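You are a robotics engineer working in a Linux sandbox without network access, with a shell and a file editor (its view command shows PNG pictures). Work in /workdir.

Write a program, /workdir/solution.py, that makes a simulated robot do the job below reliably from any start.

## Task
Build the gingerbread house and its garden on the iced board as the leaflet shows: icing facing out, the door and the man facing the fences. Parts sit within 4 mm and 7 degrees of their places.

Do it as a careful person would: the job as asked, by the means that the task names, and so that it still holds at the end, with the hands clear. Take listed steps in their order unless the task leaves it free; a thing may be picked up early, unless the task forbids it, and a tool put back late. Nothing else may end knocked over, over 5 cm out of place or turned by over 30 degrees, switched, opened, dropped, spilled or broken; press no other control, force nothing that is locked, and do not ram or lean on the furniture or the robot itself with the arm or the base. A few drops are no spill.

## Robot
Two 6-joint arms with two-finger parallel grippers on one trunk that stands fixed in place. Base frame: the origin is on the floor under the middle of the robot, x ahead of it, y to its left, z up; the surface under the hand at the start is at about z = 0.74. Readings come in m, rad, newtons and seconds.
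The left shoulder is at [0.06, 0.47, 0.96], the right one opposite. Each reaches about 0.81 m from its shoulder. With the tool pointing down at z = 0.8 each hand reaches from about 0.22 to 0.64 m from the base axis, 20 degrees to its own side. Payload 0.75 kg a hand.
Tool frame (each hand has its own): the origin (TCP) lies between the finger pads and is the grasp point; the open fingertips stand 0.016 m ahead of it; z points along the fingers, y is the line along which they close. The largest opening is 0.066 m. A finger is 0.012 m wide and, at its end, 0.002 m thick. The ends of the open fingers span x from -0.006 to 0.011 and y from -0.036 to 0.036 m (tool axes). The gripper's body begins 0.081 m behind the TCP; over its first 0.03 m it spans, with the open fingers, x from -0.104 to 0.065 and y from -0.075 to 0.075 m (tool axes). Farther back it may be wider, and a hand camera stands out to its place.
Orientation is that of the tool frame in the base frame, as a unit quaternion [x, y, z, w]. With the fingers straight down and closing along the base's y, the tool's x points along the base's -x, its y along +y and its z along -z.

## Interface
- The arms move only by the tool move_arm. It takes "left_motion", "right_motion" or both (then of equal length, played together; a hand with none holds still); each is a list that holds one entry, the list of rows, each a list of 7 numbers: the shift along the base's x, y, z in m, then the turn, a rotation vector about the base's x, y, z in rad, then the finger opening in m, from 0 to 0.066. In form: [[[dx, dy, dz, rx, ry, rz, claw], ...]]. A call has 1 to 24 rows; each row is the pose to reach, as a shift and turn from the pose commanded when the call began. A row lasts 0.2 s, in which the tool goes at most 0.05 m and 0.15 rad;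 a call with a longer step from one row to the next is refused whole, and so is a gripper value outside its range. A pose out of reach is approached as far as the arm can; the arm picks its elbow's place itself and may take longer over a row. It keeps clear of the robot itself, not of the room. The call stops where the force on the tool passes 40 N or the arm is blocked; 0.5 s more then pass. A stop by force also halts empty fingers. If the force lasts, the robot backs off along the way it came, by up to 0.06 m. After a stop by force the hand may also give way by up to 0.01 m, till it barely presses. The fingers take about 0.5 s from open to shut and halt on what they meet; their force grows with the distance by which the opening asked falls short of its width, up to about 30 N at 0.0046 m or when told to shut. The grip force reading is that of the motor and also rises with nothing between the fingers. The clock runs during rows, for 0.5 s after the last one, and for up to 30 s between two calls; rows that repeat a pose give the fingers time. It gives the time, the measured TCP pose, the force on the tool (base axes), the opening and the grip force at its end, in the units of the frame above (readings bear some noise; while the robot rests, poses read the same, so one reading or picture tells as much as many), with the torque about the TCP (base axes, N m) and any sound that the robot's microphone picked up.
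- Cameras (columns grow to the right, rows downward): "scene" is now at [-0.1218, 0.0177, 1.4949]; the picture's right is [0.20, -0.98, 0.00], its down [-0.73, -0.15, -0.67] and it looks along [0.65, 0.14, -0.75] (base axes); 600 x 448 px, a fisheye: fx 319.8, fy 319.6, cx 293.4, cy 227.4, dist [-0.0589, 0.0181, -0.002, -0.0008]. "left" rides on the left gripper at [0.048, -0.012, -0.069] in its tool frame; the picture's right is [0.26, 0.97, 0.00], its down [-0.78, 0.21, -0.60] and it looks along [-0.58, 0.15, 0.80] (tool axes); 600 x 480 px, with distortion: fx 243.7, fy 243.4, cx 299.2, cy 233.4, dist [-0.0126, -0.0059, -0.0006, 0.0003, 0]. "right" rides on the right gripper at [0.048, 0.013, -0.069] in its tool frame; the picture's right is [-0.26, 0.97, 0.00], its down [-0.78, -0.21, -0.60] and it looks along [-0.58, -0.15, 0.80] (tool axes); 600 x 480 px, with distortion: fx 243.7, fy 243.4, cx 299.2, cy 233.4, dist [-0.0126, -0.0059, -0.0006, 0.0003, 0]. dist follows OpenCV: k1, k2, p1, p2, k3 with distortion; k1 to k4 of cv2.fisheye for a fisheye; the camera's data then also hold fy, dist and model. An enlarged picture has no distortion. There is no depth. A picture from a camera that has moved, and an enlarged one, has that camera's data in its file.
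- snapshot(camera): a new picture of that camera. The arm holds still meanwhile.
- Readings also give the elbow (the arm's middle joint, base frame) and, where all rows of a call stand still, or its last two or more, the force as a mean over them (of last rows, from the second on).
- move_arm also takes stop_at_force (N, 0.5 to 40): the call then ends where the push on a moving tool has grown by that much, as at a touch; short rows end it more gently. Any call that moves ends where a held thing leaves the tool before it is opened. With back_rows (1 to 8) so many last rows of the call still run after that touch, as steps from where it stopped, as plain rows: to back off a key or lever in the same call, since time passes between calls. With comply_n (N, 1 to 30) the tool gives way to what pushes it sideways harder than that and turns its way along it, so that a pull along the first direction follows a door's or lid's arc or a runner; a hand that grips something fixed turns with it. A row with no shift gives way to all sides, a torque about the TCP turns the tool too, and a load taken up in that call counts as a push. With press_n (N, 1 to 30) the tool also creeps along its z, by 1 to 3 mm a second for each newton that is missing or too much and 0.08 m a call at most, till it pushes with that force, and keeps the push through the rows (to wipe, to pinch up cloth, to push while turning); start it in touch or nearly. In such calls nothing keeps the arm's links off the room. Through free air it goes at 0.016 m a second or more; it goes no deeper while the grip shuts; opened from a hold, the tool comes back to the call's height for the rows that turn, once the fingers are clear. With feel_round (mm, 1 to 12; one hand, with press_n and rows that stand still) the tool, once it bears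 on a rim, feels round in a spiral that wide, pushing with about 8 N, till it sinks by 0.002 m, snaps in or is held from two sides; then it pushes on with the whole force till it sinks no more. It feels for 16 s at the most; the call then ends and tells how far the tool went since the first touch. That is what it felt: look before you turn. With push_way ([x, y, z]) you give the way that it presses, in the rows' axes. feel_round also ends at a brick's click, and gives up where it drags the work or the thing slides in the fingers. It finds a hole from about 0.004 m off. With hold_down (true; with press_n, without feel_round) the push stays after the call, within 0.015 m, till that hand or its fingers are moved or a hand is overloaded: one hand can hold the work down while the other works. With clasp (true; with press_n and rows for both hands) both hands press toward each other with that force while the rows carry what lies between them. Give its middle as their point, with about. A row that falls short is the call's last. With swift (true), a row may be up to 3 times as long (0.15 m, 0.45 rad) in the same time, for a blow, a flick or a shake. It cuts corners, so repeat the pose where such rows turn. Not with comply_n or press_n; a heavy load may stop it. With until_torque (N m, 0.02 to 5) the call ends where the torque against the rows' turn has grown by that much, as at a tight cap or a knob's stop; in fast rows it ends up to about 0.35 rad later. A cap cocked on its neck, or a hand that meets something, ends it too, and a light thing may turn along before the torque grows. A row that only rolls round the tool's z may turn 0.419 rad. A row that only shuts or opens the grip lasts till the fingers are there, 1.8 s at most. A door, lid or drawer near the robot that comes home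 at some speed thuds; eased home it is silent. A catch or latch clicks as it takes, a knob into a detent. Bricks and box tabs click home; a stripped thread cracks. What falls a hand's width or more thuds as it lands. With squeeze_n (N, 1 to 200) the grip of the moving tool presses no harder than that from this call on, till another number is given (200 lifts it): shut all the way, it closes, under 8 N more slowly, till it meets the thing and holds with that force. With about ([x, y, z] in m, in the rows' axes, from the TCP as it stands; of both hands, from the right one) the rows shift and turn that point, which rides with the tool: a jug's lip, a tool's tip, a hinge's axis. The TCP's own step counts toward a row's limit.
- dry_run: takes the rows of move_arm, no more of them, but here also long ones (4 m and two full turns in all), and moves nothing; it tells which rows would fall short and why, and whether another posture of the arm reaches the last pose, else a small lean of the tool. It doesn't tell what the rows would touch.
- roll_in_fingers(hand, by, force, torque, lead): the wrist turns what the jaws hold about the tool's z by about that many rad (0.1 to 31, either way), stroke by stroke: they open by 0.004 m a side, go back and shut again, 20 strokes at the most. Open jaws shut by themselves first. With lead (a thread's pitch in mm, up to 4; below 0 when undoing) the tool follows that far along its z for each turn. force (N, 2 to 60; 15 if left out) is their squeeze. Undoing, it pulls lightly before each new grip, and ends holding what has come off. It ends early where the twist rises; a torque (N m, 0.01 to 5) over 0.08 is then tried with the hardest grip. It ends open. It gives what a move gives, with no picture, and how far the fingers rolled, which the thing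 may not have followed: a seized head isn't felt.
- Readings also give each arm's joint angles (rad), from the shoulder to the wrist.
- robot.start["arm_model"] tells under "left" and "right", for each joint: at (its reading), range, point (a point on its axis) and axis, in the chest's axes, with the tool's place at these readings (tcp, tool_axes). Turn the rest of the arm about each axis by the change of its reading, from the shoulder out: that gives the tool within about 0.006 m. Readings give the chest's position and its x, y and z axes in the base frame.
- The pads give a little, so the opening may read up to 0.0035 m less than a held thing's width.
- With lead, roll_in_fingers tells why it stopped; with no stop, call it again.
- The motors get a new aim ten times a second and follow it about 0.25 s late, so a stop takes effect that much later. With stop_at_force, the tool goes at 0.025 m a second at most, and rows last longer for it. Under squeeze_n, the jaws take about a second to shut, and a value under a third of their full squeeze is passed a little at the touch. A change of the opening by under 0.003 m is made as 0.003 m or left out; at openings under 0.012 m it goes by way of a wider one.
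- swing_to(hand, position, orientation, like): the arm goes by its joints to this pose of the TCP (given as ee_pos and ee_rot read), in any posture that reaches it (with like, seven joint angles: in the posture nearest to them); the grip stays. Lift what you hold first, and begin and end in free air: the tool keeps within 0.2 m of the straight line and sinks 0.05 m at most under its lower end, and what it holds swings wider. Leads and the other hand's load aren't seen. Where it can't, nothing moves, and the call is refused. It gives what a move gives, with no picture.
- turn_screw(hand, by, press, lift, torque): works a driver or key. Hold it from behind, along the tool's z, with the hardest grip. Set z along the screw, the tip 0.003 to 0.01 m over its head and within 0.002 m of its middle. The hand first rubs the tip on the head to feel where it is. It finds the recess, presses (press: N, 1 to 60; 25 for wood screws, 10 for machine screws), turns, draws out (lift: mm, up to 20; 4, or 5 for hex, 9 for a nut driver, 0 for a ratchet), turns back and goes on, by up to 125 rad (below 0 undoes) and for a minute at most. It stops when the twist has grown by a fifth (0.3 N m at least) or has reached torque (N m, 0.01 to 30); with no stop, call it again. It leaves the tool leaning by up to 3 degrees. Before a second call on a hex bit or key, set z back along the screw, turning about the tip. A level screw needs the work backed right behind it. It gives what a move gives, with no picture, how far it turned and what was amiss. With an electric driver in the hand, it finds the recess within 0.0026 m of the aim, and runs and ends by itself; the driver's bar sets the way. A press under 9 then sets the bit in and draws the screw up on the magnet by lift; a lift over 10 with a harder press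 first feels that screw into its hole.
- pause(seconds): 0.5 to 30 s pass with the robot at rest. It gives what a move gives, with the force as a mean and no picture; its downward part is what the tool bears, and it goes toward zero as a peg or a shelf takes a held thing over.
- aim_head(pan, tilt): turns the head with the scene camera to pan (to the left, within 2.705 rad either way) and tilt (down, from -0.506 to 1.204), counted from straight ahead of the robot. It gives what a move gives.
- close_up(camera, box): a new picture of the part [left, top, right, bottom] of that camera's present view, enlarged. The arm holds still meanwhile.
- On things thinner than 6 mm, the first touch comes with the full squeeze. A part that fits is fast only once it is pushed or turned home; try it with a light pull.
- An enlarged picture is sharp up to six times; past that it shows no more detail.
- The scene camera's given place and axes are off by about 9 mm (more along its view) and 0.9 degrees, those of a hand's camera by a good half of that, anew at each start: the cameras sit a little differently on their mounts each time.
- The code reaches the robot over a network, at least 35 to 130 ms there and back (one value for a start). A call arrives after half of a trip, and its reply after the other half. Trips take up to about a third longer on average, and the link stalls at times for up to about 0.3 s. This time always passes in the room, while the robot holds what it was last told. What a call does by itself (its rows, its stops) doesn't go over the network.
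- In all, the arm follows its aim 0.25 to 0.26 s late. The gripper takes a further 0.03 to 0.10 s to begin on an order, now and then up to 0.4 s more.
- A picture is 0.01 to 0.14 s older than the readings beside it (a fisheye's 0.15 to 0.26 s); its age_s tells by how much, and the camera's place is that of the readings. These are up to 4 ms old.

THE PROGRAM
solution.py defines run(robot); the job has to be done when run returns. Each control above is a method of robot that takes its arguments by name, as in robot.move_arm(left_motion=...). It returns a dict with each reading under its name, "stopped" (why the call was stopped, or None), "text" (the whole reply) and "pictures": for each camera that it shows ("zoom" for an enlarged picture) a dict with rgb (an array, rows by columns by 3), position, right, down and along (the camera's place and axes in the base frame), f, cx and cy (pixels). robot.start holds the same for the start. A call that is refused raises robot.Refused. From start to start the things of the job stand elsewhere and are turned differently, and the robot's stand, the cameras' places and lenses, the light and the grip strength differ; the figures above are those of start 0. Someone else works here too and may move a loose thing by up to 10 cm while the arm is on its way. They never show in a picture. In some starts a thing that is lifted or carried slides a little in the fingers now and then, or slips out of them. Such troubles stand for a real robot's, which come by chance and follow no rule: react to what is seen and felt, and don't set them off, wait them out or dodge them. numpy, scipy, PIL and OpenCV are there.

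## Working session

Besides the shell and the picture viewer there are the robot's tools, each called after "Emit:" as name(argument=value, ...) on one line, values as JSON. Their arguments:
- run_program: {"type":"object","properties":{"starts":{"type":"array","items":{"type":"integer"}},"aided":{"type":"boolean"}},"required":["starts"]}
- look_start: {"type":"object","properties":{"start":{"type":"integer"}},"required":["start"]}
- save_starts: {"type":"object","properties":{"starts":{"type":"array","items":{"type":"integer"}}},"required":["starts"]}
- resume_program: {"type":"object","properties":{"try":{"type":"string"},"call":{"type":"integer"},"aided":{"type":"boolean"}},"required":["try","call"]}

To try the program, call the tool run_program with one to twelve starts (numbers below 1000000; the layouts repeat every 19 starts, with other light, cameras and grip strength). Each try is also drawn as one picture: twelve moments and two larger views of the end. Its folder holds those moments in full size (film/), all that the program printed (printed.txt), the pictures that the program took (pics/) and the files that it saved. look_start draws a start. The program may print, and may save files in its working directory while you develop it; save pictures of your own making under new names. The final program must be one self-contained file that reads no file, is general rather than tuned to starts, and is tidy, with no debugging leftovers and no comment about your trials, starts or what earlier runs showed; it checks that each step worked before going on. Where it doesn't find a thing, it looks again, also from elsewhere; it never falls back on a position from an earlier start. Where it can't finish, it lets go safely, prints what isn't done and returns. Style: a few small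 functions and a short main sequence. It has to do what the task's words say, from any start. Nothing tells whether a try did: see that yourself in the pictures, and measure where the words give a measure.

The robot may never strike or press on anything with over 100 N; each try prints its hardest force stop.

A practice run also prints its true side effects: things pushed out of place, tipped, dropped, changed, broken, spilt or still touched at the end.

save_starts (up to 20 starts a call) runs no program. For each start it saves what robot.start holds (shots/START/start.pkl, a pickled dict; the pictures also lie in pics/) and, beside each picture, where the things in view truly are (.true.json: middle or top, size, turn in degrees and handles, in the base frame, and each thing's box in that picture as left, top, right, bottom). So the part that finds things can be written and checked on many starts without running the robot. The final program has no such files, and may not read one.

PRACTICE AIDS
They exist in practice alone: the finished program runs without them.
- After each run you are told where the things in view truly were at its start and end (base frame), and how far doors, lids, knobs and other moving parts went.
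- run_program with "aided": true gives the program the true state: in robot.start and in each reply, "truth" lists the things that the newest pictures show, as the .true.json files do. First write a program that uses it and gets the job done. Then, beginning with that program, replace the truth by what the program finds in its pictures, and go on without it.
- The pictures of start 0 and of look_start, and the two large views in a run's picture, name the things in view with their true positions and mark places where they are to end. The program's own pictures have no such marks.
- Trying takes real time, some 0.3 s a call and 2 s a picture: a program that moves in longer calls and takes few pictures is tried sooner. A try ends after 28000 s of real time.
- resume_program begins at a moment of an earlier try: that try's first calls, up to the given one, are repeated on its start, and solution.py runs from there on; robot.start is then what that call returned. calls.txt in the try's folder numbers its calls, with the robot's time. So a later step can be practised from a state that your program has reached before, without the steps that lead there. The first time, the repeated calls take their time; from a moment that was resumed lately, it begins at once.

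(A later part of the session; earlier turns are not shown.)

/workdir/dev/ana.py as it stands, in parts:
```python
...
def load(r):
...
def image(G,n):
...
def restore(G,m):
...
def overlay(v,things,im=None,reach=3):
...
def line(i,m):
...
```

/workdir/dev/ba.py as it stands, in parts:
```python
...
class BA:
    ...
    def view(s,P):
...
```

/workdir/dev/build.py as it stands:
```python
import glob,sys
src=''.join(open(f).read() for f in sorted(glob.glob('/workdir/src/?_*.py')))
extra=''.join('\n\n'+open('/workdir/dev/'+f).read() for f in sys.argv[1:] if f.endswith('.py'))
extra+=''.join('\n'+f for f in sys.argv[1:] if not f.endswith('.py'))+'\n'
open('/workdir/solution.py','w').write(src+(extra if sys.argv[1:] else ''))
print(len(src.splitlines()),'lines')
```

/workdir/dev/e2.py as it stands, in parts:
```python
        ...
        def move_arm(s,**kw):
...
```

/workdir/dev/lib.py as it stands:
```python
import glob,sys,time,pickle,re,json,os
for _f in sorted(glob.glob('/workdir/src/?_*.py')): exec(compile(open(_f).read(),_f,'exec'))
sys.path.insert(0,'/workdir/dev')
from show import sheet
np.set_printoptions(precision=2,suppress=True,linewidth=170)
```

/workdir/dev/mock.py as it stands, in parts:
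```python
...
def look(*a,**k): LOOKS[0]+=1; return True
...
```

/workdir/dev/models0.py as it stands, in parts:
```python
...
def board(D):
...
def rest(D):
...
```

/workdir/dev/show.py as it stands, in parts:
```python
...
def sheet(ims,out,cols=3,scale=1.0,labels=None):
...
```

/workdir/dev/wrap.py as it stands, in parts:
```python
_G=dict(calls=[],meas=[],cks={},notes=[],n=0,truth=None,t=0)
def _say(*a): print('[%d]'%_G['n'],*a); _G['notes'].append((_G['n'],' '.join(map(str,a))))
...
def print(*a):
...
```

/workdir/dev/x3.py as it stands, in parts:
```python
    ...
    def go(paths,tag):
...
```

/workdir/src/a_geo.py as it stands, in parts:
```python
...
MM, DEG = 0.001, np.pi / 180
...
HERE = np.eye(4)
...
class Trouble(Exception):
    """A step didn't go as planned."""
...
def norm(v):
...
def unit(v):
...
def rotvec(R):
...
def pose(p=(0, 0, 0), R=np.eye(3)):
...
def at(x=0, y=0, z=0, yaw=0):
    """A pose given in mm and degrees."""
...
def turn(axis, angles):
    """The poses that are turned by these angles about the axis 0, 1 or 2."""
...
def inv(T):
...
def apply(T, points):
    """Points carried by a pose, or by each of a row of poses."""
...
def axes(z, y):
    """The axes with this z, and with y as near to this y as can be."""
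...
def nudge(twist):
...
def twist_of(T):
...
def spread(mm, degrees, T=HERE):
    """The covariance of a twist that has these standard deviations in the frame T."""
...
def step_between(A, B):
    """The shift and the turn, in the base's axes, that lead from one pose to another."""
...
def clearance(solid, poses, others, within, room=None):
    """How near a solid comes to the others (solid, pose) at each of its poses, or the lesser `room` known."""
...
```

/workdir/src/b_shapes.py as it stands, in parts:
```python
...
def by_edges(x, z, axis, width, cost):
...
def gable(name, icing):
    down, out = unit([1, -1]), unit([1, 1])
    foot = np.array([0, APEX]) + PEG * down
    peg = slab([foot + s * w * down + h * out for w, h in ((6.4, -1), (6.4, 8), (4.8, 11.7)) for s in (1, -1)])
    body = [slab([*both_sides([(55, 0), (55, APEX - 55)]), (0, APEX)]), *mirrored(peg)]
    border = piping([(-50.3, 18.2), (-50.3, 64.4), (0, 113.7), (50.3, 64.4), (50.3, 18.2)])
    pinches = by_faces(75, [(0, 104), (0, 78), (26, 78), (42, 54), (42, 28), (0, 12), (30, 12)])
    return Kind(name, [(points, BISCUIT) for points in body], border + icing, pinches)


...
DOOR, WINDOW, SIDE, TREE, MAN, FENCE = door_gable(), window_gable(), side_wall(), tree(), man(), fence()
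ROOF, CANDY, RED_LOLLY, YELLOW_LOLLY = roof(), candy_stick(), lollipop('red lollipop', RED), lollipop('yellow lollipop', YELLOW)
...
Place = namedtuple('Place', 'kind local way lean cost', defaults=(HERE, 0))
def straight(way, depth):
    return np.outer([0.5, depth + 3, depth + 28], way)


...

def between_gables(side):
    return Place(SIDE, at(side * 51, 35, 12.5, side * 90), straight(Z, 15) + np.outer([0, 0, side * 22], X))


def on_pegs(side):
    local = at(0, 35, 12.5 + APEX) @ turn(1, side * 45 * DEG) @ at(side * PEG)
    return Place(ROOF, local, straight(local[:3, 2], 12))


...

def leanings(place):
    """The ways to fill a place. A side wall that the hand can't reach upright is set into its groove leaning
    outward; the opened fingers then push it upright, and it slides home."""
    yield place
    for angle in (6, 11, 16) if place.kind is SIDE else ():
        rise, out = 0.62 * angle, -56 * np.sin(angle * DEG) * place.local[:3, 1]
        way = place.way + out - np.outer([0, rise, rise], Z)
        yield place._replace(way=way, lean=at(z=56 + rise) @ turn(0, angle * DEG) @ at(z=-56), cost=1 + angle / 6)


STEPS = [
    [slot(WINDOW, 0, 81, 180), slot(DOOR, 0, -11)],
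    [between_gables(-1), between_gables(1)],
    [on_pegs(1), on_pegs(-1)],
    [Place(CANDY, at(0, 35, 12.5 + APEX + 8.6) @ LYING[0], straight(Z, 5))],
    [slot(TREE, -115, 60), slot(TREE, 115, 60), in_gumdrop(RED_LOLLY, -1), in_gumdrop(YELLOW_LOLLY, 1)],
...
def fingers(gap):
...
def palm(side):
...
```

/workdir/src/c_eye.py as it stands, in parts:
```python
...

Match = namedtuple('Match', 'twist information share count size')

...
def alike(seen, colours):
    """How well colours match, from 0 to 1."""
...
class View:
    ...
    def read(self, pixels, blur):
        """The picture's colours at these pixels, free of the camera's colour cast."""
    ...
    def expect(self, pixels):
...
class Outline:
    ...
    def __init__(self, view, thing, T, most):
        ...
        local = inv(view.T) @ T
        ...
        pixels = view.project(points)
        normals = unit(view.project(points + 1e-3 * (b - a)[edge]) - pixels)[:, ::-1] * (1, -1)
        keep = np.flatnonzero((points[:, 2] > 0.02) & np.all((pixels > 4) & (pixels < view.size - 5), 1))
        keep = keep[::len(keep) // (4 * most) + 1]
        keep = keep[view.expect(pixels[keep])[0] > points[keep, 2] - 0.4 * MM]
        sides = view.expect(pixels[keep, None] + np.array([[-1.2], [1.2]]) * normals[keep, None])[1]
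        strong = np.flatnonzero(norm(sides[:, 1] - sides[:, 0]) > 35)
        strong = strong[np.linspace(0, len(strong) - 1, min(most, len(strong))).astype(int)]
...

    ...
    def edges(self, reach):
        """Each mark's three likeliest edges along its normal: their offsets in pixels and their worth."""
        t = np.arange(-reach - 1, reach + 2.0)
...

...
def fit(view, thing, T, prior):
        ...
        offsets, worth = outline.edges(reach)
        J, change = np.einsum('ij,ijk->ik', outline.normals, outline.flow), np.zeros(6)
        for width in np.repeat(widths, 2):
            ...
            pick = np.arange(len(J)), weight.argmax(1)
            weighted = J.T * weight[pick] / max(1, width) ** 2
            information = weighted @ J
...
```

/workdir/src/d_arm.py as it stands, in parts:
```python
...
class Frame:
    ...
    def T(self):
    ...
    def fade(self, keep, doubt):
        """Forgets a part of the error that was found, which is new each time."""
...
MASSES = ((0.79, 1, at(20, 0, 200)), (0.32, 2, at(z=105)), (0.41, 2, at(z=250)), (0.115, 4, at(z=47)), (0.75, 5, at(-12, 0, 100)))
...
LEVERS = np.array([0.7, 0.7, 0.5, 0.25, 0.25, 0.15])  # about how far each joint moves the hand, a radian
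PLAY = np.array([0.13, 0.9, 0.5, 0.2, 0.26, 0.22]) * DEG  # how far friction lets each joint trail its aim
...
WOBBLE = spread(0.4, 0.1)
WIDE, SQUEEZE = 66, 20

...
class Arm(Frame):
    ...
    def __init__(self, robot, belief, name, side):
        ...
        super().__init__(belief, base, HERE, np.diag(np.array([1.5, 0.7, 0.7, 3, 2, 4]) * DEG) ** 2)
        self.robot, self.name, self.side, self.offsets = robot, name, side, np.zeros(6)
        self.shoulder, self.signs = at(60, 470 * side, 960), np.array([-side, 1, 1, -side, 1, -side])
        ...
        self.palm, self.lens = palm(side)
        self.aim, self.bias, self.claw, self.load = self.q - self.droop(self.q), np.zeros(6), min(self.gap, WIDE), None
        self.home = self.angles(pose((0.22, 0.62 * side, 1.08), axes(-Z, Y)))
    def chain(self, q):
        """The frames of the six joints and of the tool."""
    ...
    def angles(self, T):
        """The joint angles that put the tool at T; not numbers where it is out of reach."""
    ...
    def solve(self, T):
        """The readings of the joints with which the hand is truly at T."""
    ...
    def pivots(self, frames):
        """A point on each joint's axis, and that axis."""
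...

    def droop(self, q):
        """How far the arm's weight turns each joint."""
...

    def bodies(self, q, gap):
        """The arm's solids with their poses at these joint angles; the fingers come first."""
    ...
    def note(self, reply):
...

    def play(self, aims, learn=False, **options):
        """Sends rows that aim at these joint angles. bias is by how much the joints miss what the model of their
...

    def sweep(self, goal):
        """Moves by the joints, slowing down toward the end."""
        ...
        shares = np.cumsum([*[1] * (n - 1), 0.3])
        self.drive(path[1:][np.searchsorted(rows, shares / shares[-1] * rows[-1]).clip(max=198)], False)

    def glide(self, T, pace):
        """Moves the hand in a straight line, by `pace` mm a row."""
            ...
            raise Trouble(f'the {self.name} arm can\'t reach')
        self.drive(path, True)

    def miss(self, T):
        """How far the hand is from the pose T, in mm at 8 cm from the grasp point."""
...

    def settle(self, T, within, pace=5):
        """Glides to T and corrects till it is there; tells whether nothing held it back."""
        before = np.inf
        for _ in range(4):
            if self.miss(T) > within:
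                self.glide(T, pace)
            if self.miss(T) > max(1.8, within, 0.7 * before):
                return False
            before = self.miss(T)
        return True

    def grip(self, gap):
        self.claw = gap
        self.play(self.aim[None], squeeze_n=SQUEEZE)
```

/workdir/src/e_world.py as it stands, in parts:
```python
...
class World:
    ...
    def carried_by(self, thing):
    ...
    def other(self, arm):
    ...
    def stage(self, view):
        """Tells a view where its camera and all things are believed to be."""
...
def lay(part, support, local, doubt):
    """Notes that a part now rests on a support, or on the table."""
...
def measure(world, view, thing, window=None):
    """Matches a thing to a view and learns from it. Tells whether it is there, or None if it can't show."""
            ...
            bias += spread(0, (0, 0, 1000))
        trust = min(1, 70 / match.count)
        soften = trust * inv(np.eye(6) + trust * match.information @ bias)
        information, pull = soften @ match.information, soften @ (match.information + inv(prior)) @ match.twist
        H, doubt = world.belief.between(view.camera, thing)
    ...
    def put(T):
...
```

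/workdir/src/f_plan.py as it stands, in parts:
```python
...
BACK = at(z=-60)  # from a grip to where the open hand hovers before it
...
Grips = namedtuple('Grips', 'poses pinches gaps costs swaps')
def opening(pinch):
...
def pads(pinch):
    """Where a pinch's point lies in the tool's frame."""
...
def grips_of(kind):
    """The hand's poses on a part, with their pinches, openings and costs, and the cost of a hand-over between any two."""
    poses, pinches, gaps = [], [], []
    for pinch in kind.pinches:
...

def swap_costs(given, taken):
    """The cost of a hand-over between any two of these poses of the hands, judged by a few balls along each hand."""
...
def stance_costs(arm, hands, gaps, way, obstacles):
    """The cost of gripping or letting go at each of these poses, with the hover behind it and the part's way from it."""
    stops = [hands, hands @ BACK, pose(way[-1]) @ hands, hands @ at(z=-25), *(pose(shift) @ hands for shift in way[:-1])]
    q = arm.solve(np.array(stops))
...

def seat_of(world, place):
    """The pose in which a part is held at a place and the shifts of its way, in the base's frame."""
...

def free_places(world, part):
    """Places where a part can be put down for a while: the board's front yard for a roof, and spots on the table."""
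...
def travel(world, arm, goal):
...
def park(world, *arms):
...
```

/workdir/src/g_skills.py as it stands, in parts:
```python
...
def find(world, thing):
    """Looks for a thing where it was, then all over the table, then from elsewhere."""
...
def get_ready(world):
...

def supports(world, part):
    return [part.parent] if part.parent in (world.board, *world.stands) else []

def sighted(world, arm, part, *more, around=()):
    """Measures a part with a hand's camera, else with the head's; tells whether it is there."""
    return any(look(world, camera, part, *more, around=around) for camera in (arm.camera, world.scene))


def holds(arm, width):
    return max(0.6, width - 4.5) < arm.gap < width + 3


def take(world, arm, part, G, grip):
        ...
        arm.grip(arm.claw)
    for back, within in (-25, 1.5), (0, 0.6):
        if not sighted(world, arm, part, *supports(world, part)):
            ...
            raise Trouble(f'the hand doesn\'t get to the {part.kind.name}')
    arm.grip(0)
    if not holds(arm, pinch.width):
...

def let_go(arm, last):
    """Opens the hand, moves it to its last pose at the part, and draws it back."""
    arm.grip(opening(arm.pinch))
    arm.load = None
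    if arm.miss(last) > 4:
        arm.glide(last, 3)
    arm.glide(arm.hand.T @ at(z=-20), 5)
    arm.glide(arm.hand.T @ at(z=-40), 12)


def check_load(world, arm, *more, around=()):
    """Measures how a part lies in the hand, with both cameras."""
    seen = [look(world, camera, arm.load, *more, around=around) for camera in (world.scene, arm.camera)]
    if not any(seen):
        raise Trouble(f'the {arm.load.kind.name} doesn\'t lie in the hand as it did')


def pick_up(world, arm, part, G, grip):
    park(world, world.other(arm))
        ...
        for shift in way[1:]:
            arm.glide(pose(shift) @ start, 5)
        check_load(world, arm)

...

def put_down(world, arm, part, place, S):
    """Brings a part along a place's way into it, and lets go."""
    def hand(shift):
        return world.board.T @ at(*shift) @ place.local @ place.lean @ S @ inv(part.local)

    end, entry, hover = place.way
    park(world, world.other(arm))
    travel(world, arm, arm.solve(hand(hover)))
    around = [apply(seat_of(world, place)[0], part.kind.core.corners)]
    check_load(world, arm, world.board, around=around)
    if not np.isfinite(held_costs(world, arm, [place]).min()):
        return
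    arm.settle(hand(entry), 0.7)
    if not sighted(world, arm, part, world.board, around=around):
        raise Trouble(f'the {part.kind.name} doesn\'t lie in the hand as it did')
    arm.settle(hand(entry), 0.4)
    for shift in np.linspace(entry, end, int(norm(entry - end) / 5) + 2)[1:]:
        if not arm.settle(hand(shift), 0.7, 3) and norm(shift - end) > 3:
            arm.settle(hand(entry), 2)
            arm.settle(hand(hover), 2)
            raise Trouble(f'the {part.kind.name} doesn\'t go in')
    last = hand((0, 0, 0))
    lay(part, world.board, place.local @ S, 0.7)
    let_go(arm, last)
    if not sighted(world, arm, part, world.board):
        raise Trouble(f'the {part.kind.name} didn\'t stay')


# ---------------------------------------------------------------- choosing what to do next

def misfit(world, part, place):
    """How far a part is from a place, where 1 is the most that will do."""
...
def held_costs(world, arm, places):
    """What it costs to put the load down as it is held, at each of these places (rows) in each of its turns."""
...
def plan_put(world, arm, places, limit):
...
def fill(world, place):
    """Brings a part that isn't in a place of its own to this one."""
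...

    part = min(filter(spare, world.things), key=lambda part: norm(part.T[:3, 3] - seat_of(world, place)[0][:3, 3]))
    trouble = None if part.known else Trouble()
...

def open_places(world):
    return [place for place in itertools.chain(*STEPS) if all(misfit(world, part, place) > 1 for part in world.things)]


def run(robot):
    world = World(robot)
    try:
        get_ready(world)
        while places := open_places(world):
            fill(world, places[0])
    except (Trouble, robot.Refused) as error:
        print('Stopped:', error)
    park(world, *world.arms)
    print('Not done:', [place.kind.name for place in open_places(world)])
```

```bash
cd /workdir; cp -r src old/src_0 ; cat > /tmp/ed.py <<'E'
import re
def sub(f,a,b,n=1):
    p='/workdir/src/'+f; s=open(p).read(); assert s.count(a)>=1,(f,a); assert n==0 or s.count(a)==n,(f,a,s.count(a)); open(p,'w').write(s.replace(a,b))
def cut(f,a,b,new):
    p='/workdir/src/'+f; s=open(p).read(); i=s.index(a); j=s.index(b,i) if b else len(s); open(p,'w').write(s[:i]+new+s[j:])
E
cat > /tmp/e1.py <<'E'
exec(open('/tmp/ed.py').read())
cut('d_arm.py','PLAY = ','WIDE, SQUEEZE','''PLAY = np.array([0.13, 0.24, 0.15, 0.08, 0.13, 0.12]) * DEG  # how far friction lets an unloaded joint trail its aim
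DROOP = np.array([0, 0.146, 0.126, 0.65, 0.32, 0.66]) * DEG  # how far each joint yields, a newton metre
WOBBLE = spread(0.8, 0.45, at(z=-150))  # the part of the hand's error that changes with the posture
''')
sub('d_arm.py',"self.aim, self.bias, self.claw, self.load = self.q - self.droop(self.q), np.zeros(6), min(self.gap, WIDE), None",
 "self.aim, self.claw, self.load = self.rest(self.q)[0], min(self.gap, WIDE), None")
cut('d_arm.py','    def droop(self','    def bodies','''    def rest(self, q):
        """The aim with which their weight alone would leave the joints at q, and how far friction lets them trail it."""
        frames = self.chain(q)
        points, ways = self.pivots(frames)
        droop = DROOP * sum((np.cross((frames[k] @ centre)[:3, 3] - points, -9.81 * mass * Z) * ways).sum(1) * (np.arange(6) <= k)
                            for mass, k, centre in MASSES)
        return q - droop, PLAY + 0.5 * np.abs(droop)

''')
cut('d_arm.py','    def play(self','    def sweep','''    def play(self, aims, touching, **options):
        """Sends rows that aim at these joint angles. In free air, where the joints stop tells what they truly aim at."""
        before, start = self.q, self.chain(self.aim)[-1]
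        rows = [[*map(float, step_between(start, T)), float(self.claw * MM)] for T in self.chain(aims)[-1]]
        reply = self.robot.move_arm(**{self.name + '_motion': [rows]}, **options)
        self.note(reply)
        (free, play), moved, self.aim = self.rest(self.q), self.q - before, aims[-1]
        self.hand.fade(np.exp(-(np.abs(moved) @ LEVERS / 0.4) ** 2), WOBBLE)
        if reply['stopped']:
            self.aim = free
            raise Trouble(f'the {self.name} arm stopped: {reply["stopped"]}')
        if not touching:
            seen = np.where(np.abs(moved) > 1 * DEG, free + play * np.sign(self.way), np.clip(self.aim, free - play, free + play))
            self.aim = self.aim + 0.3 * np.clip(seen - self.aim, -0.7 * DEG, 0.7 * DEG)

    def drive(self, path, pause, touching=False):
        """Goes through these joint angles, one a row, aiming past them by what friction and weight take away.
        The first rows only take up the joints' play."""
        steps, aims = np.diff([self.q, *path], axis=0), []
        for q, step in zip([self.q] * pause + list(path), [steps[0]] * pause + list(steps)):
            free, play = self.rest(q)
            self.way = np.where(np.abs(step) > 0.01 * DEG, np.sign(step), self.way)
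            aims.append(free + play * self.way)
        for chunk in np.array_split(aims, (len(aims) + 23) // 24):
            self.play(chunk, touching or len(aims) > 24)

''')
sub('d_arm.py',"self.robot, self.name, self.side, self.offsets = robot, name, side, np.zeros(6)","self.robot, self.name, self.side, self.offsets, self.way = robot, name, side, np.zeros(6), np.zeros(6)")
sub('d_arm.py',".clip(max=198)], False)",".clip(max=198)], 1)")
sub('d_arm.py',"def glide(self, T, pace):","def glide(self, T, pace, touching=False):")
sub('d_arm.py',"self.drive(path, True)","self.drive(path, 2, touching)")
cut('d_arm.py','    def settle(self',None,'''    def settle(self, T, within, pace=5):
        """Glides to T through free air, and corrects a few times till it is there."""
        for _ in range(3):
            if self.miss(T) > within:
                self.glide(T, pace)
        if self.miss(T) > 4:
            raise Trouble(f'something holds the {self.name} hand back')

    def push(self, T, way):
        """Glides to T in touch with things; tells by how many mm the hand falls short along the way."""
        self.glide(T, 3, True)
        return (T - self.hand.T)[:3, 3] @ unit(way) / MM

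    def grip(self, gap):
        self.claw = gap
        self.play(self.aim[None], True, squeeze_n=SQUEEZE)
''')
sub('c_eye.py','''        sides = view.expect(pixels[keep, None] + np.array([[-1.2], [1.2]]) * normals[keep, None])[1]
''','''        across = np.array([[-1], [1]]) * normals[keep, None]
        depths, sides = view.expect(pixels[keep, None] + 1.2 * across)
        if len(keep):  # where the background isn't as expected, it is taken as it is seen
            seen = view.read(pixels[keep, None] + 5 * across, 1.5)
            strange = (depths > points[keep, 2:] + 15 * MM) & (np.maximum(alike(seen, sides), alike(seen, sides[:, ::-1])) < 0.3)
            sides[strange] = seen[strange]
''')
E
python /tmp/e1.py; cat > dev/t14.py <<'E'
__name__='x'
exec(open('/workdir/dev/ana.py').read())
G=load(sys.argv[1])
for i in sys.argv[2:]:
    m=G['meas'][int(i)]; w,v,t,a,k=restore(G,m); fits=[]
    f0=fit
    def fit(*a,**k):
        r=f0(*a,**k); fits.append('%.2f/%d'%(r.share,r.count)); return r
    r=measure(w,v,t,*a,**k); fit=f0
    print(line(int(i),m),'->',r,*fits)
E
timeout 300 python dev/t14.py 8:12 0 1 2 3 4 5 6 7 8 9 10 11 12 28 29 30 31 32 33 34 35 36 37
```

```text
0:n6 s leaflet + 0.97/340 0.98/340 d21.8,7.1 -> True 0.97/340 0.98/340
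1:n7 s iced boar + 0.91/450 0.91/450 d6.0,6.7 -> True 0.91/450 0.92/450
2:n8 s wall stan + 0.79/448 d1.6,1.4 -> True 0.79/450
3:n9 s trimmings + 0.79/414 0.80/371 d4.9,5.5 -> True 0.79/417 0.78/372
4:n10 s candy res NO 0.12/233 -> False 0.13/230
5:n11 s candy res NO 0.12/241 -> False 0.12/224
6:n12 s candy res NO 0.12/277 -> False 0.08/264
7:n13 s roof + 0.97/450 0.97/450 d0.9,3.7 -> True 0.97/450 0.97/450
8:n14 s roof + 0.90/450 d0.4,0.8 -> True 0.89/450
9:n15 s red lolli NO 0.18/120 -> False 0.17/117
10:n16 s red lolli NO 0.27/127 -> False 0.17/126
11:n19 s yellow lo NO 0.29/90 -> False 0.31/90
12:n21 s candy res + 0.76/235 0.78/238 d4.1,2.7 -> True 0.76/235 0.78/238
28:n57 l wall stan NO 0.46/450 -> False 0.48/450
29:n57 l window ga + 0.84/329 d0.4,0.9 -> True 0.83/343
30:n60 l wall stan + 0.57/401 d0.5,0.1 -> True 0.53/418
31:n60 l window ga + 0.78/450 d0.6,0.5 -> True 0.79/450
32:n68 s window ga* + 0.83/450 d0.4,1.1 -> True 0.83/450
33:n69 l window ga* + 0.78/450 0.74/450 d1.2,0.5 -> True 0.72/450 0.74/450
34:n72 s window ga* + 0.70/450 0.69/450 d2.2,3.4 -> True 0.70/450 0.72/450
35:n73 l window ga* + 0.68/450 0.70/450 d1.9,1.5 -> True 0.70/450 0.72/450
36:n76 r window ga* NO 0.43/368 -> False 0.45/370
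37:n77 s window ga* + 0.69/450 0.71/450 d3.3,2.0 -> True 0.69/450 0.70/450
```

```bash
cd /workdir; cat > /tmp/t.py <<'E'
__name__='x'
exec(open('/workdir/dev/ana.py').read())
G=load('8:12'); m=G['meas'][36]; w,v,t,a,k=restore(G,m)
for arm in w.arms: w.belief.P[arm.hand.index,arm.hand.index]+=WOBBLE
f0=fit
def fit(*a,**k):
    r=f0(*a,**k); print('%.2f/%d'%(r.share,r.count),r.twist[:3]/MM,r.twist[3:]/DEG); global last; last=r; return r
T0=t.T; r=measure(w,v,t,*a,**k); print(r)
if not r: t.local=t.local@nudge(last.twist)
w.stage(v); sheet([overlay(v,[t]),v.image.astype(np.uint8)],'/workdir/pics/m.png',2,1.0,['a','b'])
E
timeout 300 python /tmp/t.py
```

```text
0.46/378 [-0.85 -2.81 -3.09] [ 0.14  2.43 -0.32]
False
```

View /workdir/pics/m.png

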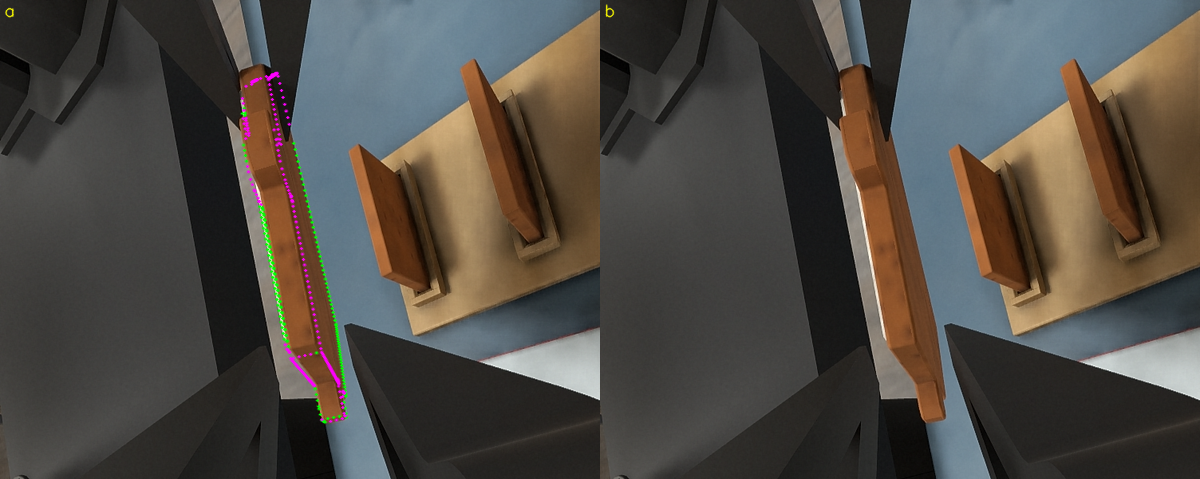

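```bash
cd /workdir; cat > /tmp/t.py <<'E'
__name__='x'
exec(open('/workdir/dev/ana.py').read())
G=load('8:12'); m=G['meas'][36]; ims=[]
for s in (3,3),(5,6):
    w,v,t,a,k=restore(G,m); L=w.arms[0]
    prior=spread(*s,pose(t.kind.core.centre)); T=t.T
    for _ in range(3):
        r=fit(v,t,T,prior); T=T@nudge(r.twist); print('%.2f/%d'%(r.share,r.count),end=' ')
    d=inv(t.T)@T; print(apply(d,t.kind.core.centre)/MM-t.kind.core.centre/MM,rotvec(d[:3,:3])/DEG,'in left hand axes',inv(L.hand.T)[:3,:3]@t.T[:3,:3]@rotvec(d[:3,:3])/DEG)
    o=overlay(v,[L.hand]); t.local=t.local@d; w.stage(v); ims.append(overlay(v,[t],o)[30:450,130:450])
w,v,t,a,k=restore(G,m); L=w.arms[0]
r=fit(v,L.hand,L.hand.T,spread(4,3)); print('fingers',r.share,r.count,r.twist[:3]/MM,r.twist[3:]/DEG)
print(np.degrees(w.arms[1].q),np.degrees(w.arms[1].offsets),np.degrees(np.sqrt(np.diag(w.belief.P)[w.arms[1].index])),np.degrees(np.sqrt(np.diag(w.belief.P)[w.arms[0].index])))
sheet(ims,'/workdir/pics/m.png',2,1.0,['a','b'])
E
timeout 300 python /tmp/t.py
```

```text
0.55/379 0.60/357 0.60/362 [  7.65  -4.45 -17.21] [ 0.94 -0.79  0.05] in left hand axes [-0.26 -0.79  0.91]
0.59/369 0.57/374 0.55/375 [  8.65  -4.69 -19.41] [1.04 0.84 0.18] in left hand axes [-0.41  0.85  0.97]
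fingers 0.8677685950413223 121 [ 0.14 -2.56  0.2 ] [-0.17  0.37  0.05]
[ 41.1   33.81  67.17  52.42  73.32 133.15] [ 1.03  0.28 -0.42 -2.15  0.24 -3.36] [0.34 0.26 0.17 0.06 0.08 0.27] [0.32 0.24 0.21 0.08 0.08 0.23]
```

View /workdir/pics/m.png

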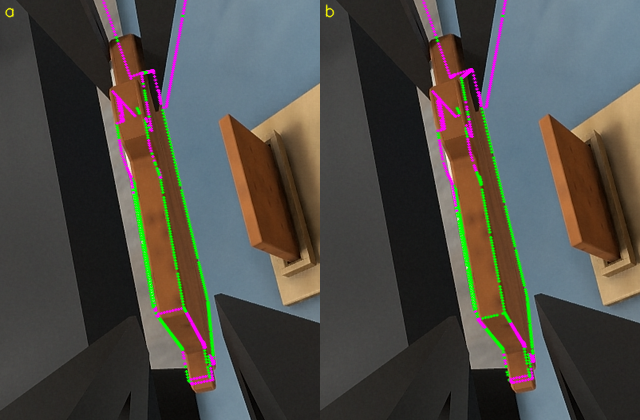

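```bash
cd /workdir; cat > /tmp/t.py <<'E'
__name__='x'
exec(open('/workdir/dev/ana.py').read())
G=load('8:12'); m=G['meas'][36]; ims=[]
for src in 32,34,36:
    w,v,t,a,k=restore(G,m); L=w.arms[0]
    w2,_,t2,_,_=restore(G,G['meas'][src]); print(twist_of(inv(t.local)@t2.local)*np.r_[[1/MM]*3,[1/DEG]*3]); t.local=t2.local
    r=fit(v,L.hand,L.hand.T,spread(4,3)); L.hand.local=L.hand.local@nudge(r.twist); w.stage(v)
    ims.append(overlay(v,[L.hand,t])[0:450,130:450])
print(t2.local, L.gap)
sheet(ims,'/workdir/pics/m.png',3,1.2,['32','34','36'])
E
timeout 300 python /tmp/t.py
```

```text
[-1.59 -0.1   2.33  0.   -1.87 -0.18]
[ 1.49  0.21  2.73  0.01 -2.77  0.29]
[ 0.  0.  0. -0. -0.  0.]
[[-0.23  0.   -0.97  0.05]
 [ 0.    1.    0.    0.  ]
 [ 0.97 -0.   -0.23  0.07]
 [ 0.    0.    0.    1.  ]] 6.7
```

View /workdir/pics/m.png

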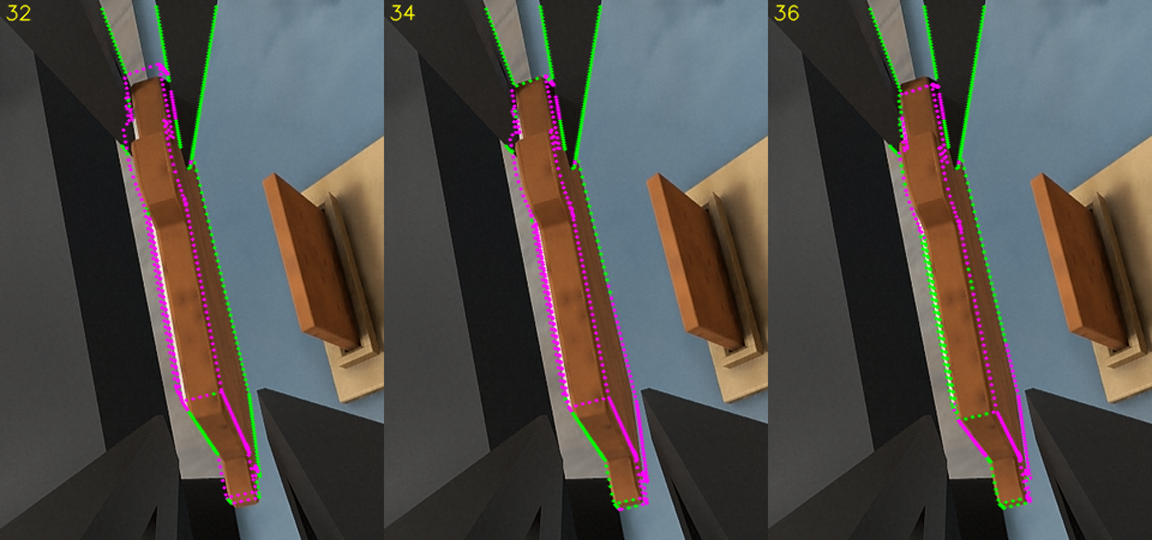

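```bash
cd /workdir; cat > /tmp/e2.py <<'E'
exec(open('/tmp/ed.py').read())
sub('c_eye.py','''[:, ::-1] * (1, -1)
''','''[:, ::-1] * (1, -1)
        normals *= np.maximum(1, GRAIN * view.f / points[:, 2:].clip(0.05))
''')
sub('c_eye.py',"J, change = np.einsum('ij,ijk->ik', outline.normals, outline.flow), np.zeros(6)","J, change = np.einsum('ij,ijk->ik', outline.normals, outline.flow) / norm(outline.normals)[:, None] ** 2, np.zeros(6)")
sub('c_eye.py',"Match = namedtuple(","GRAIN = 0.5 * MM  # the models are no finer than this, however near a camera comes\nMatch = namedtuple(")
sub('c_eye.py',"their offsets in pixels and their worth","their offsets, in lengths of the normal, and their worth")
E
python /tmp/e2.py; timeout 300 python dev/t14.py 8:12 12 13 14 20 21 22 23 28 29 30 31 32 33 34 35 36 37
```

```text
12:n21 s candy res + 0.76/235 0.78/238 d4.1,2.7 -> True 0.76/235 0.78/238
13:n23 s red lolli + 0.90/153 0.89/152 d1.4,2.1 -> True 0.90/154 0.88/154
14:n24 s yellow lo NO 0.26/91 -> False 0.33/90
20:n36 l iced boar + 0.85/450 d1.0,0.1 -> True 0.86/450
21:n38 l iced boar + 0.86/450 d0.3,0.0 -> True 0.87/450
22:n42 r fingers + 0.65/413 0.67/414 d0.0,0.0 -> True 0.72/450 0.72/450
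23:n43 r iced boar + 0.88/450 0.88/450 d6.3,0.5 -> True 0.90/450 0.89/450
28:n57 l wall stan NO 0.46/450 -> True 0.52/450 0.51/450
29:n57 l window ga + 0.84/329 d0.4,0.9 -> True 0.89/450
30:n60 l wall stan + 0.57/401 d0.5,0.1 -> False 0.49/424
31:n60 l window ga + 0.78/450 d0.6,0.5 -> True 0.83/450
32:n68 s window ga* + 0.83/450 d0.4,1.1 -> True 0.83/450
33:n69 l window ga* + 0.78/450 0.74/450 d1.2,0.5 -> True 0.76/450
34:n72 s window ga* + 0.70/450 0.69/450 d2.2,3.4 -> True 0.85/450 0.84/450
35:n73 l window ga* + 0.68/450 0.70/450 d1.9,1.5 -> True 0.74/450 0.74/450
36:n76 r window ga* NO 0.43/368 -> True 0.58/406
37:n77 s window ga* + 0.69/450 0.71/450 d3.3,2.0 -> True 0.83/450 0.82/450
```

```bash
cd /workdir; cat > /tmp/e3.py <<'E'
exec(open('/tmp/ed.py').read())
sub('c_eye.py',"weighted = J.T * weight[pick] / max(1, width) ** 2","weighted = J.T * weight[pick] * min(1, 70 / len(J)) / max(1, width) ** 2")
sub('e_world.py','''        trust = min(1, 70 / match.count)
        soften = trust * inv(np.eye(6) + trust * match.information @ bias)
''','''        soften = inv(np.eye(6) + match.information @ bias)
''')
sub('b_shapes.py',"(0, 12), (30, 12)])\n","(0, 12), (30, 12)])\n    pinches += [pinch for s in (1, -1) for pinch in by_edges(s * (foot[0] + 3.5), foot[1] + 3.5, unit([s, 0, -1]), 13, 7)]\n")
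cut('b_shapes.py',"def between_gables","def on_pegs",'''def between_gables(side):
    return Place(SIDE, at(side * 51, 35, 12.5, side * 90), np.array([(0, 0, 0), (0, 0, 18), (side * 12, 0, 20), (side * 24, 0, 43)]))


''')
sub('b_shapes.py',"np.outer([0.5, depth + 3, depth + 28], way)","np.outer([0, depth + 3, depth + 28], way)")
cut('b_shapes.py',"def leanings","STEPS = ",'''def leanings(place):
    """The ways to fill a place. A wall that the hand can't reach upright is set into its groove leaning outward
    or inward; the opened fingers then push it upright, and it slides home."""
    yield place
    for angle in {SIDE: (6, 11, 16), DOOR: (4, -4), WINDOW: (4, -4)}.get(place.kind, ()):
        rise, out = 0.62 * abs(angle), -56 * np.sin(angle * DEG) * place.local[:3, 1]
        way = place.way + out - np.outer(np.arange(len(place.way)) > 0, Z) * rise
        yield place._replace(way=way, lean=at(z=56 + rise) @ turn(0, angle * DEG) @ at(z=-56), cost=1 + abs(angle) / 6)


''')
cut('f_plan.py',"    poses, pinches, gaps = [], [], []","def swap_costs",'''    poses, pinches = [], []
    for pinch in kind.pinches:
        frames = [pose(np.array(pinch.point) * MM, axes(np.cross(pinch.axis, Y if pinch.axis[1] ** 2 < 0.4 else X), s * pinch.axis))
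                  for s in (1, -1)]
        for lean in (0, 5, -5) if kind in (DOOR, WINDOW) and pinch.axis is Y and pinch.point[2] > 50 else (0,):
            hands = np.vstack([T @ turn(1, np.arange(0, 360, 15) * DEG) @ turn(0, lean * DEG) @ inv(pads(pinch)) for T in frames])
            free = clearance(palm(1)[0], hands, [(kind.core, HERE)], 9 * MM) > 8 * MM
            for back, need in (0, 1), (15, 1), (35, 1), (60, 10):
                free &= clearance(fingers(opening(pinch)), hands @ at(z=-back), [(kind.core, HERE)], 11 * MM) > need * MM
            poses.append(hands[free])
            pinches += [pinch._replace(cost=pinch.cost + 0.6 * abs(lean))] * free.sum()
    poses = np.vstack(poses)
    swaps = np.min([swap_costs(S @ poses, poses) for S in kind.turns[::len(kind.turns) // 5 + 1]], 0)
    return Grips(poses, pinches, np.array([*map(opening, pinches)]), np.array([pinch.cost for pinch in pinches]), swaps)


''')
sub('f_plan.py',"*(pose(shift) @ hands for shift in way[:-1])]","*(pose(shift) @ hands for shift in way[1:-1])]")
sub('f_plan.py',"stops = [hands, hands @ BACK, pose(way[-1]) @ hands, hands @ at(z=-25),","seated = pose(way[0]) @ hands\n    stops = [seated, seated @ BACK, pose(way[-1]) @ hands, seated @ at(z=-25),")
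E
python /tmp/e3.py; cat dev/mock.py; grep -n "leanings" -A8 old/src_0/b_shapes.py | head -12
```

```text
exec(open('/workdir/dev/lib.py').read())
def layouts():
    L={}
    for line in open('/workdir/lay.txt'):
        if line.startswith('START'): cur=L.setdefault(int(line.split()[1]),[]); continue
        m=re.match(r'\s+([a-z ]+?)\s+(\[.*?\]) (\[.*?\]) (\S+) (\S+) ',line)
        cur.append((m[1],np.array(eval(m[2])),float(m[4]),float(m[5])))
    return L
LAY=layouts()
class R:
    class Refused(Exception): pass
def mock_world(k):
    r=R(); r.start=pickle.load(open(f'/workdir/shots/{k}/start.pkl','rb'))
    w=World(r); w.scene.put(None,at(-120,0,1490),0)
    for s in w.stands: s.known=False
    roofs=[t for t in w.loose if t.kind is ROOF]
    for name,c,yaw,tilt in LAY[k]:
        flat=pose([*c[:2],TABLE])@at(yaw=yaw)
        if name=='iced board':
            w.board.put(None,flat,0); w.leaflet.put(None,flat@at(0,220),0)
            w.table=Solid([(box(c[0]/MM-200,c[0]/MM+520,c[1]/MM-650,c[1]/MM+650,715,740),CLOTH)])
        if name=='wall stand': w.stands[0].put(None,flat,0)
        if name=='gingerbread door gable' and not w.stands[0].known: w.stands[0].put(None,flat@at(0,-35),0)
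        if name=='gingerbread man' and not w.stands[1].known: w.stands[1].put(None,flat,0)
        if name=='trimmings stand': w.stands[1].put(None,flat,0)
        if name=='candy stick': w.stands[2].put(None,flat,0)
        if name=='gingerbread roof': roofs.pop().put(None,flat,0)
        if 'lollipop' in name:
            t=next(t for t in w.loose if t.kind.name==name)
            t.put(None,pose(c)@at(yaw=yaw)@turn(0,tilt*DEG)@pose(-t.kind.core.centre),0)
    for a in w.arms: a.q=a.home.copy(); a.correct(0)
    return w
ROWS=[0]
def _drive(self,path,wait):
    ROWS[0]+=len(path)+wait+2.5
    self.q=np.array(path[-1]); self.correct(0)
def _grip(self,gap):
    ROWS[0]+=7; self.claw=gap; self.gap=gap if gap else self._w
Arm.drive=_drive; Arm.grip=_grip
LOOKS=[0]
def look(*a,**k): LOOKS[0]+=1; return True
def find(w,t):
    if not t.known: raise SystemExit
_take=take
def take(w,arm,part,G,grip):
    arm._w=grips_of(part.kind).pinches[grip].width; arm.gap=grips_of(part.kind).gaps[grip]
    return _take(w,arm,part,G,grip)
_plan=plan
def describe(step):
    f,arm,part=step[:3]; s=f'{f.__name__[:4]}:{arm.name[0]}'
    if f.__name__ in('pick_up','hand_over'):
        p=grips_of(part.kind).pinches[step[-1]]; G=step[-2]; s+=f'({p.point[0]:.0f},{p.point[2]:.0f},w{p.width:.0f})'
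    else: s+=('%.0f'%(np.arccos(step[3].lean[2,2])/DEG) if any(step[3].local is p.local for p in itertools.chain(*STEPS)) else 'YARD' if step[3].local is YARD.local else 'TABLE')+f'(z{(w.board.T@step[3].local@step[4]@inv(part.local))[2,2]:.1f})'
    return s
def plan(w,part,place):
    t=time.time(); step=_plan(w,part,place); print(describe(step)+(f'[{time.time()-t:.0f}s]' if time.time()-t>3 else ''),end=' ',flush=True); return step
_route=route
def route(w,arm,goal):
    t=time.time()
    try: r=_route(w,arm,goal)
    except Trouble:
        obs=w.obstacles(arm.load,arms=[w.other(arm)]); print('ROUTEFAIL',arm.q,goal,room_of(arm,np.array([arm.q,goal]),arm.gap if arm.load else max(arm.gap,arm.claw),obs,0.03,arm.load)/MM,w.other(arm).q); raise SystemExit
    if time.time()-t>1.5 or len(r)>3: print('{route %d %.0fs}'%(len(r),time.time()-t),end=' ')
    return r
if __name__=='__main__':
  for k in map(int,sys.argv[1:]):
    w=mock_world(k); t0=time.time(); ROWS[0]=LOOKS[0]=0
    print('== layout',k,'unknown:',[t.kind.name for t in w.things if not t.known])
    for place in itertools.chain(*STEPS):
        if not any(t.known and t.kind is place.kind and all(misfit(w,t,o)>1 for o in itertools.chain(*STEPS)) for t in w.things): continue
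        print(place.kind.name[:6].upper(),end=' ')
        try: fill(w,place)
        except Trouble as e: print('FAILED',e); break
    print('  time %.0f s, sim %.0f s, looks %d'%(time.time()-t0,ROWS[0]*0.2,LOOKS[0]))
223:def leanings(place):
224-    """The ways to fill a place. A side wall that the hand can't reach upright is set into its groove leaning
225-    outward; the opened fingers then push it upright, and it slides home."""
226-    yield place
227-    for angle in (6, 11, 16) if place.kind is SIDE else ():
228-        rise, out = 0.62 * angle, -56 * np.sin(angle * DEG) * place.local[:3, 1]
229-        way = place.way + out - np.outer([0, rise, rise], Z)
230-        yield place._replace(way=way, lean=at(z=56 + rise) @ turn(0, angle * DEG) @ at(z=-56), cost=1 + angle / 6)
231-
```

```bash
cd /workdir; cat > /tmp/e4.py <<'E'
exec(open('/tmp/ed.py').read())
sub('f_plan.py',"*(pose(shift) @ hands for shift in way[1:-1])]","*(pose(shift) @ hands for shift in way[:-1] if shift.any())]")
sub('f_plan.py',"seated = pose(way[0]) @ hands\n    stops = [seated, seated @ BACK, pose(way[-1]) @ hands, seated @ at(z=-25),","stops = [hands, hands @ BACK, pose(way[-1]) @ hands, hands @ at(z=-25),")
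cut('g_skills.py',"def supports(","def sighted","")
cut('g_skills.py',"def sighted","def holds",'''def sighted(world, arm, part, *more, around=()):
    """Measures a part with a hand's camera, else with the head's, after the other things given."""
    more = [thing for thing in more if thing]
    if not any(look(world, camera, part, *more, around=around) for camera in (arm.camera, world.scene)):
        raise Trouble(f'the {part.kind.name} isn\\'t where it should be')


''')
cut('g_skills.py',"    for back, within in (-25","    arm.grip(0)",'''    for back, within in (-25, 2), (0, 1.2):
        sighted(world, arm, part, part.parent)
        change = step_between(planned, part.T @ G)
        if norm(change[:3]) > 4 * MM or norm(change[3:]) > 5 * DEG:
            arm.glide(planned @ BACK, 12)
            return False
        arm.settle(part.T @ G @ at(z=back), within, 8)
''')
cut('g_skills.py',"def let_go","def pick_up",'''def let_go(arm, last):
    """Opens the hand, moves it to its last pose at the part, and draws it back."""
    arm.grip(opening(arm.pinch))
    arm.load = None
    if arm.miss(last) > 5:
        arm.glide(last, 3, True)
    arm.glide(arm.hand.T @ at(z=-20), 6)
    arm.glide(arm.hand.T @ at(z=-40), 14)


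def check_load(world, arm, *more, around=()):
    """Measures how a part lies in the hand, with both cameras."""
    seen = [look(world, camera, arm.load, *more, around=around) for camera in (world.scene, arm.camera)]
    if not (any(seen) and holds(arm, arm.pinch.width)):
        raise Trouble(f'the {arm.load.kind.name} doesn\\'t lie in the hand as it did')


''')
sub('g_skills.py',"            arm.glide(pose(shift) @ start, 5)\n","            arm.glide(pose(shift) @ start, 6, True)\n")
cut('g_skills.py',"def put_down","# ---------------------------------------------------------------- choosing",'''def put_down(world, arm, part, place, S):
    """Brings a part along a place's way into it, and lets go."""
    def hand(shift):
        return seat_of(world, place._replace(local=at(*shift) @ place.local))[0] @ S @ inv(part.local)

    end, entry, *_, hover = place.way
    park(world, world.other(arm))
    travel(world, arm, arm.solve(hand(hover)))
    around, frame = [apply(seat_of(world, place)[0], part.kind.core.corners)], [world.board, *bearers(world, place)]
    check_load(world, arm, *frame, around=around)
    if not np.isfinite(held_costs(world, arm, [place]).min()):
        return
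    for shift in place.way[-2:0:-1]:
        arm.settle(hand(shift), 2, 6)
        sighted(world, arm, part, *frame, around=around)
        arm.settle(hand(shift), 0.9)
    way = world.board.T[:3, :3] @ (end - entry)
    for shift, most in (0.35 * entry + 0.65 * end, 2.5), (end, 5):
        if arm.push(hand(shift), way) > most:
            for shift in place.way[1:]:
                arm.glide(hand(shift), 5, True)
            raise Trouble(f'the {part.kind.name} doesn\\'t go in')
    last = hand((0, 0, 0))
    lay(part, world.board, inv(world.board.T) @ seat_of(world, place._replace(lean=HERE))[0] @ S, 0.7)
    let_go(arm, last)
    sighted(world, arm, part, world.board)


''')
cut('g_skills.py',"def open_places",None,'''def open_places(world):
    return [place for place in itertools.chain(*STEPS) if all(misfit(world, part, place) > 1 for part in world.things)]


def inspect(world):
    """Checks from the head that all parts on the board are still as they were put."""
    park(world, *world.arms)
    look(world, world.scene, world.board)
    for part in world.carried_by(world.board):
        if look(world, world.scene, part) is False:
            find(world, part)


def clear_hands(world):
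    """Lays down what a hand still holds, and draws both back."""
    for arm in world.arms:
        if arm.load and (step := plan_put(world, arm, list(itertools.chain(*free_places(world, arm.load))), np.inf)):
            put_down(world, *step[1:])
    park(world, *world.arms)


def run(robot):
    world = World(robot)
    for job in build, clear_hands:
        try:
            job(world)
        except (Trouble, robot.Refused) as error:
            print('Stopped:', error)
    missing = [place.kind.name for place in open_places(world)]
    print('Not done: ' + ', '.join(missing) if missing else 'All parts are in their places.')


def build(world):
    get_ready(world)
    for done in range(1, len(STEPS) + 1):
        for _ in range(3):
            for place in itertools.chain(*STEPS[:done]):
                fill(world, place)
            inspect(world)
            if not any(place is other for place in itertools.chain(*STEPS[:done]) for other in open_places(world)):
                break
        else:
            raise Trouble('parts don\\'t stay in their places')
''')
sub('g_skills.py','''    part = min(filter(spare''','''    if any(misfit(world, part, place) <= 1 for part in world.things):
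        return
    part = min(filter(spare''')
cut('f_plan.py',"def seat_of","def free_places",'''def bearers(world, place):
    """The gables, if the place hangs on them."""
    on_house = place.kind in (SIDE, ROOF, CANDY) and abs(place.local[1, 3] - 35 * MM) < MM
    return [part for part in world.carried_by(world.board) if part.kind in (DOOR, WINDOW)] if on_house else []


def seat_of(world, place):
    """The pose in which a part is held at a place and the shifts of its way, in the base's frame.
    A place between the gables follows them as they lean."""
    gables, shift = bearers(world, place), 0
    if len(gables) == 2:
        height = 60 * MM if place.kind is SIDE else 90 * MM
        shift = np.clip(np.mean([apply(part.local, height * Z)[1] for part in gables]) - 35 * MM, -2.5 * MM, 2.5 * MM)
    return world.board.T @ pose(shift * Y) @ place.local @ place.lean, place.way * MM @ world.board.T[:3, :3].T


''')
E
python /tmp/e4.py; sed -i 's/def _drive(self,path,wait):/def _drive(self,path,wait,touching=False):/' dev/mock.py; timeout 580 python dev/mock.py 9 0
```

```text
== layout 9 unknown: []
WINDOW pick:l(-37,90,w13) hand:l(0,78,w8) hand:r(0,12,w8) hand:l(-26,78,w8) put_:r4(z-0.5) DOOR G pick:l(0,104,w8) put_:l0(z-0.5) SIDE W pick:l(-10,56,w8) put_:l16(z-0.9) SIDE W pick:l(-31,55,w8) hand:l(10,56,w8) put_:r11(z-1.0) ROOF pick:l(0,20,w22) put_:lYARD(z-0.7) {route 4 1s} pick:r(0,20,w22) put_:r0(z-0.8) ROOF pick:l(0,20,w22) put_:l0(z-0.8) CANDY  pick:r(0,0,w13) put_:r0(z-0.7) TREE pick:r(0,64,w8) hand:r(-10,25,w8) put_:l0(z-0.7) TREE pick:r(0,64,w8) put_:r0(z-0.7) RED LO pick:r(0,63,w23) put_:r0(z-0.4) YELLOW pick:r(0,63,w23) put_:r0(z-0.4) MAN pick:r(0,58,w21) put_:r0(z-0.5) FENCE pick:r(0,21,w56) put_:r0(z-1.0) FENCE pick:r(-7,27,w8) put_:r0(z-1.0)   time 15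 s, sim 627 s, looks 152
== layout 0 unknown: []
WINDOW pick:l(0,104,w8) hand:l(-42,28,w8) put_:r0(z-0.7) DOOR G pick:l(0,104,w8) put_:l0(z-0.5) SIDE W pick:l(-10,56,w8) put_:l16(z-0.9) SIDE W pick:l(-31,55,w8) hand:l(21,56,w8) put_:r0(z-1.0) ROOF pick:l(0,20,w22) put_:lYARD(z-0.7) {route 4 1s} pick:r(0,20,w22) put_:r0(z-0.9) {route 4 0s} ROOF pick:l(0,20,w22) put_:l0(z-0.7) CANDY  pick:r(0,22,w13) put_:r0(z-1.0) TREE pick:r(0,64,w8) hand:r(-10,25,w8) put_:l0(z-0.7) TREE pick:r(0,47,w8) put_:r0(z-0.9) RED LO no grip gets the red lollipop to its place
no grip gets the red lollipop to its place
no grip gets the red lollipop to its place
no grip gets the red lollipop to its place
no grip gets the red lollipop to its place
no grip gets the red lollipop to its place
no grip gets the red lollipop to its place
no grip gets the red lollipop to its place
no grip gets the red lollipop to its place
no grip gets the red lollipop to its place
no grip gets the red lollipop to its place
no grip gets the red lollipop to its place
no grip gets the red lollipop to its place
no grip gets the red lollipop to its place
no grip gets the red lollipop to its place
no grip gets the red lollipop to its place
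FAILED the red lollipop doesn't get to its place
  time 59 s, sim 412 s, looks 100
```

```bash
cd /workdir; cat > dev/x4.py <<'E'
class _Skip(BaseException): pass
_recover=recover
def recover(w,part):
    _G['tr']=_G.get('tr',0)+1
    if _G['tr']>_G.get('maxtr',3): raise _Skip()
    return _recover(w,part)
def _main(robot):
    w=World(robot); get_ready(w); P=list(itertools.chain(*STEPS))
    key=min(_JOBS,key=lambda k:norm(np.array(k)-w.board.T[:2,3])); fails=0
    for i in _JOBS[key]:
        _G['tr']=0
        try: fill(w,P[i]); _say('DONE',i,P[i].kind.name,'%.2f'%min(misfit(w,p,P[i]) for p in w.things),'t=%.0f'%_G['t'])
        except (_Skip,Trouble) as e:
            _say('SKIP',i,P[i].kind.name,e); fails+=1
            if i<7 or fails>1: return
            clear_hands(w)
    inspect(w); _say('misfits',[round(min(misfit(w,p,P[i]) for p in w.things),2) for i in _JOBS[key]])
E
python dev/build.py keep.py wrap.py x4.py "_JOBS={(.392,-.113):range(5),(.427,-.007):range(7),(.462,.028):range(7,11),(.427,-.078):range(11,14)}"
```

```text
1700 lines
```

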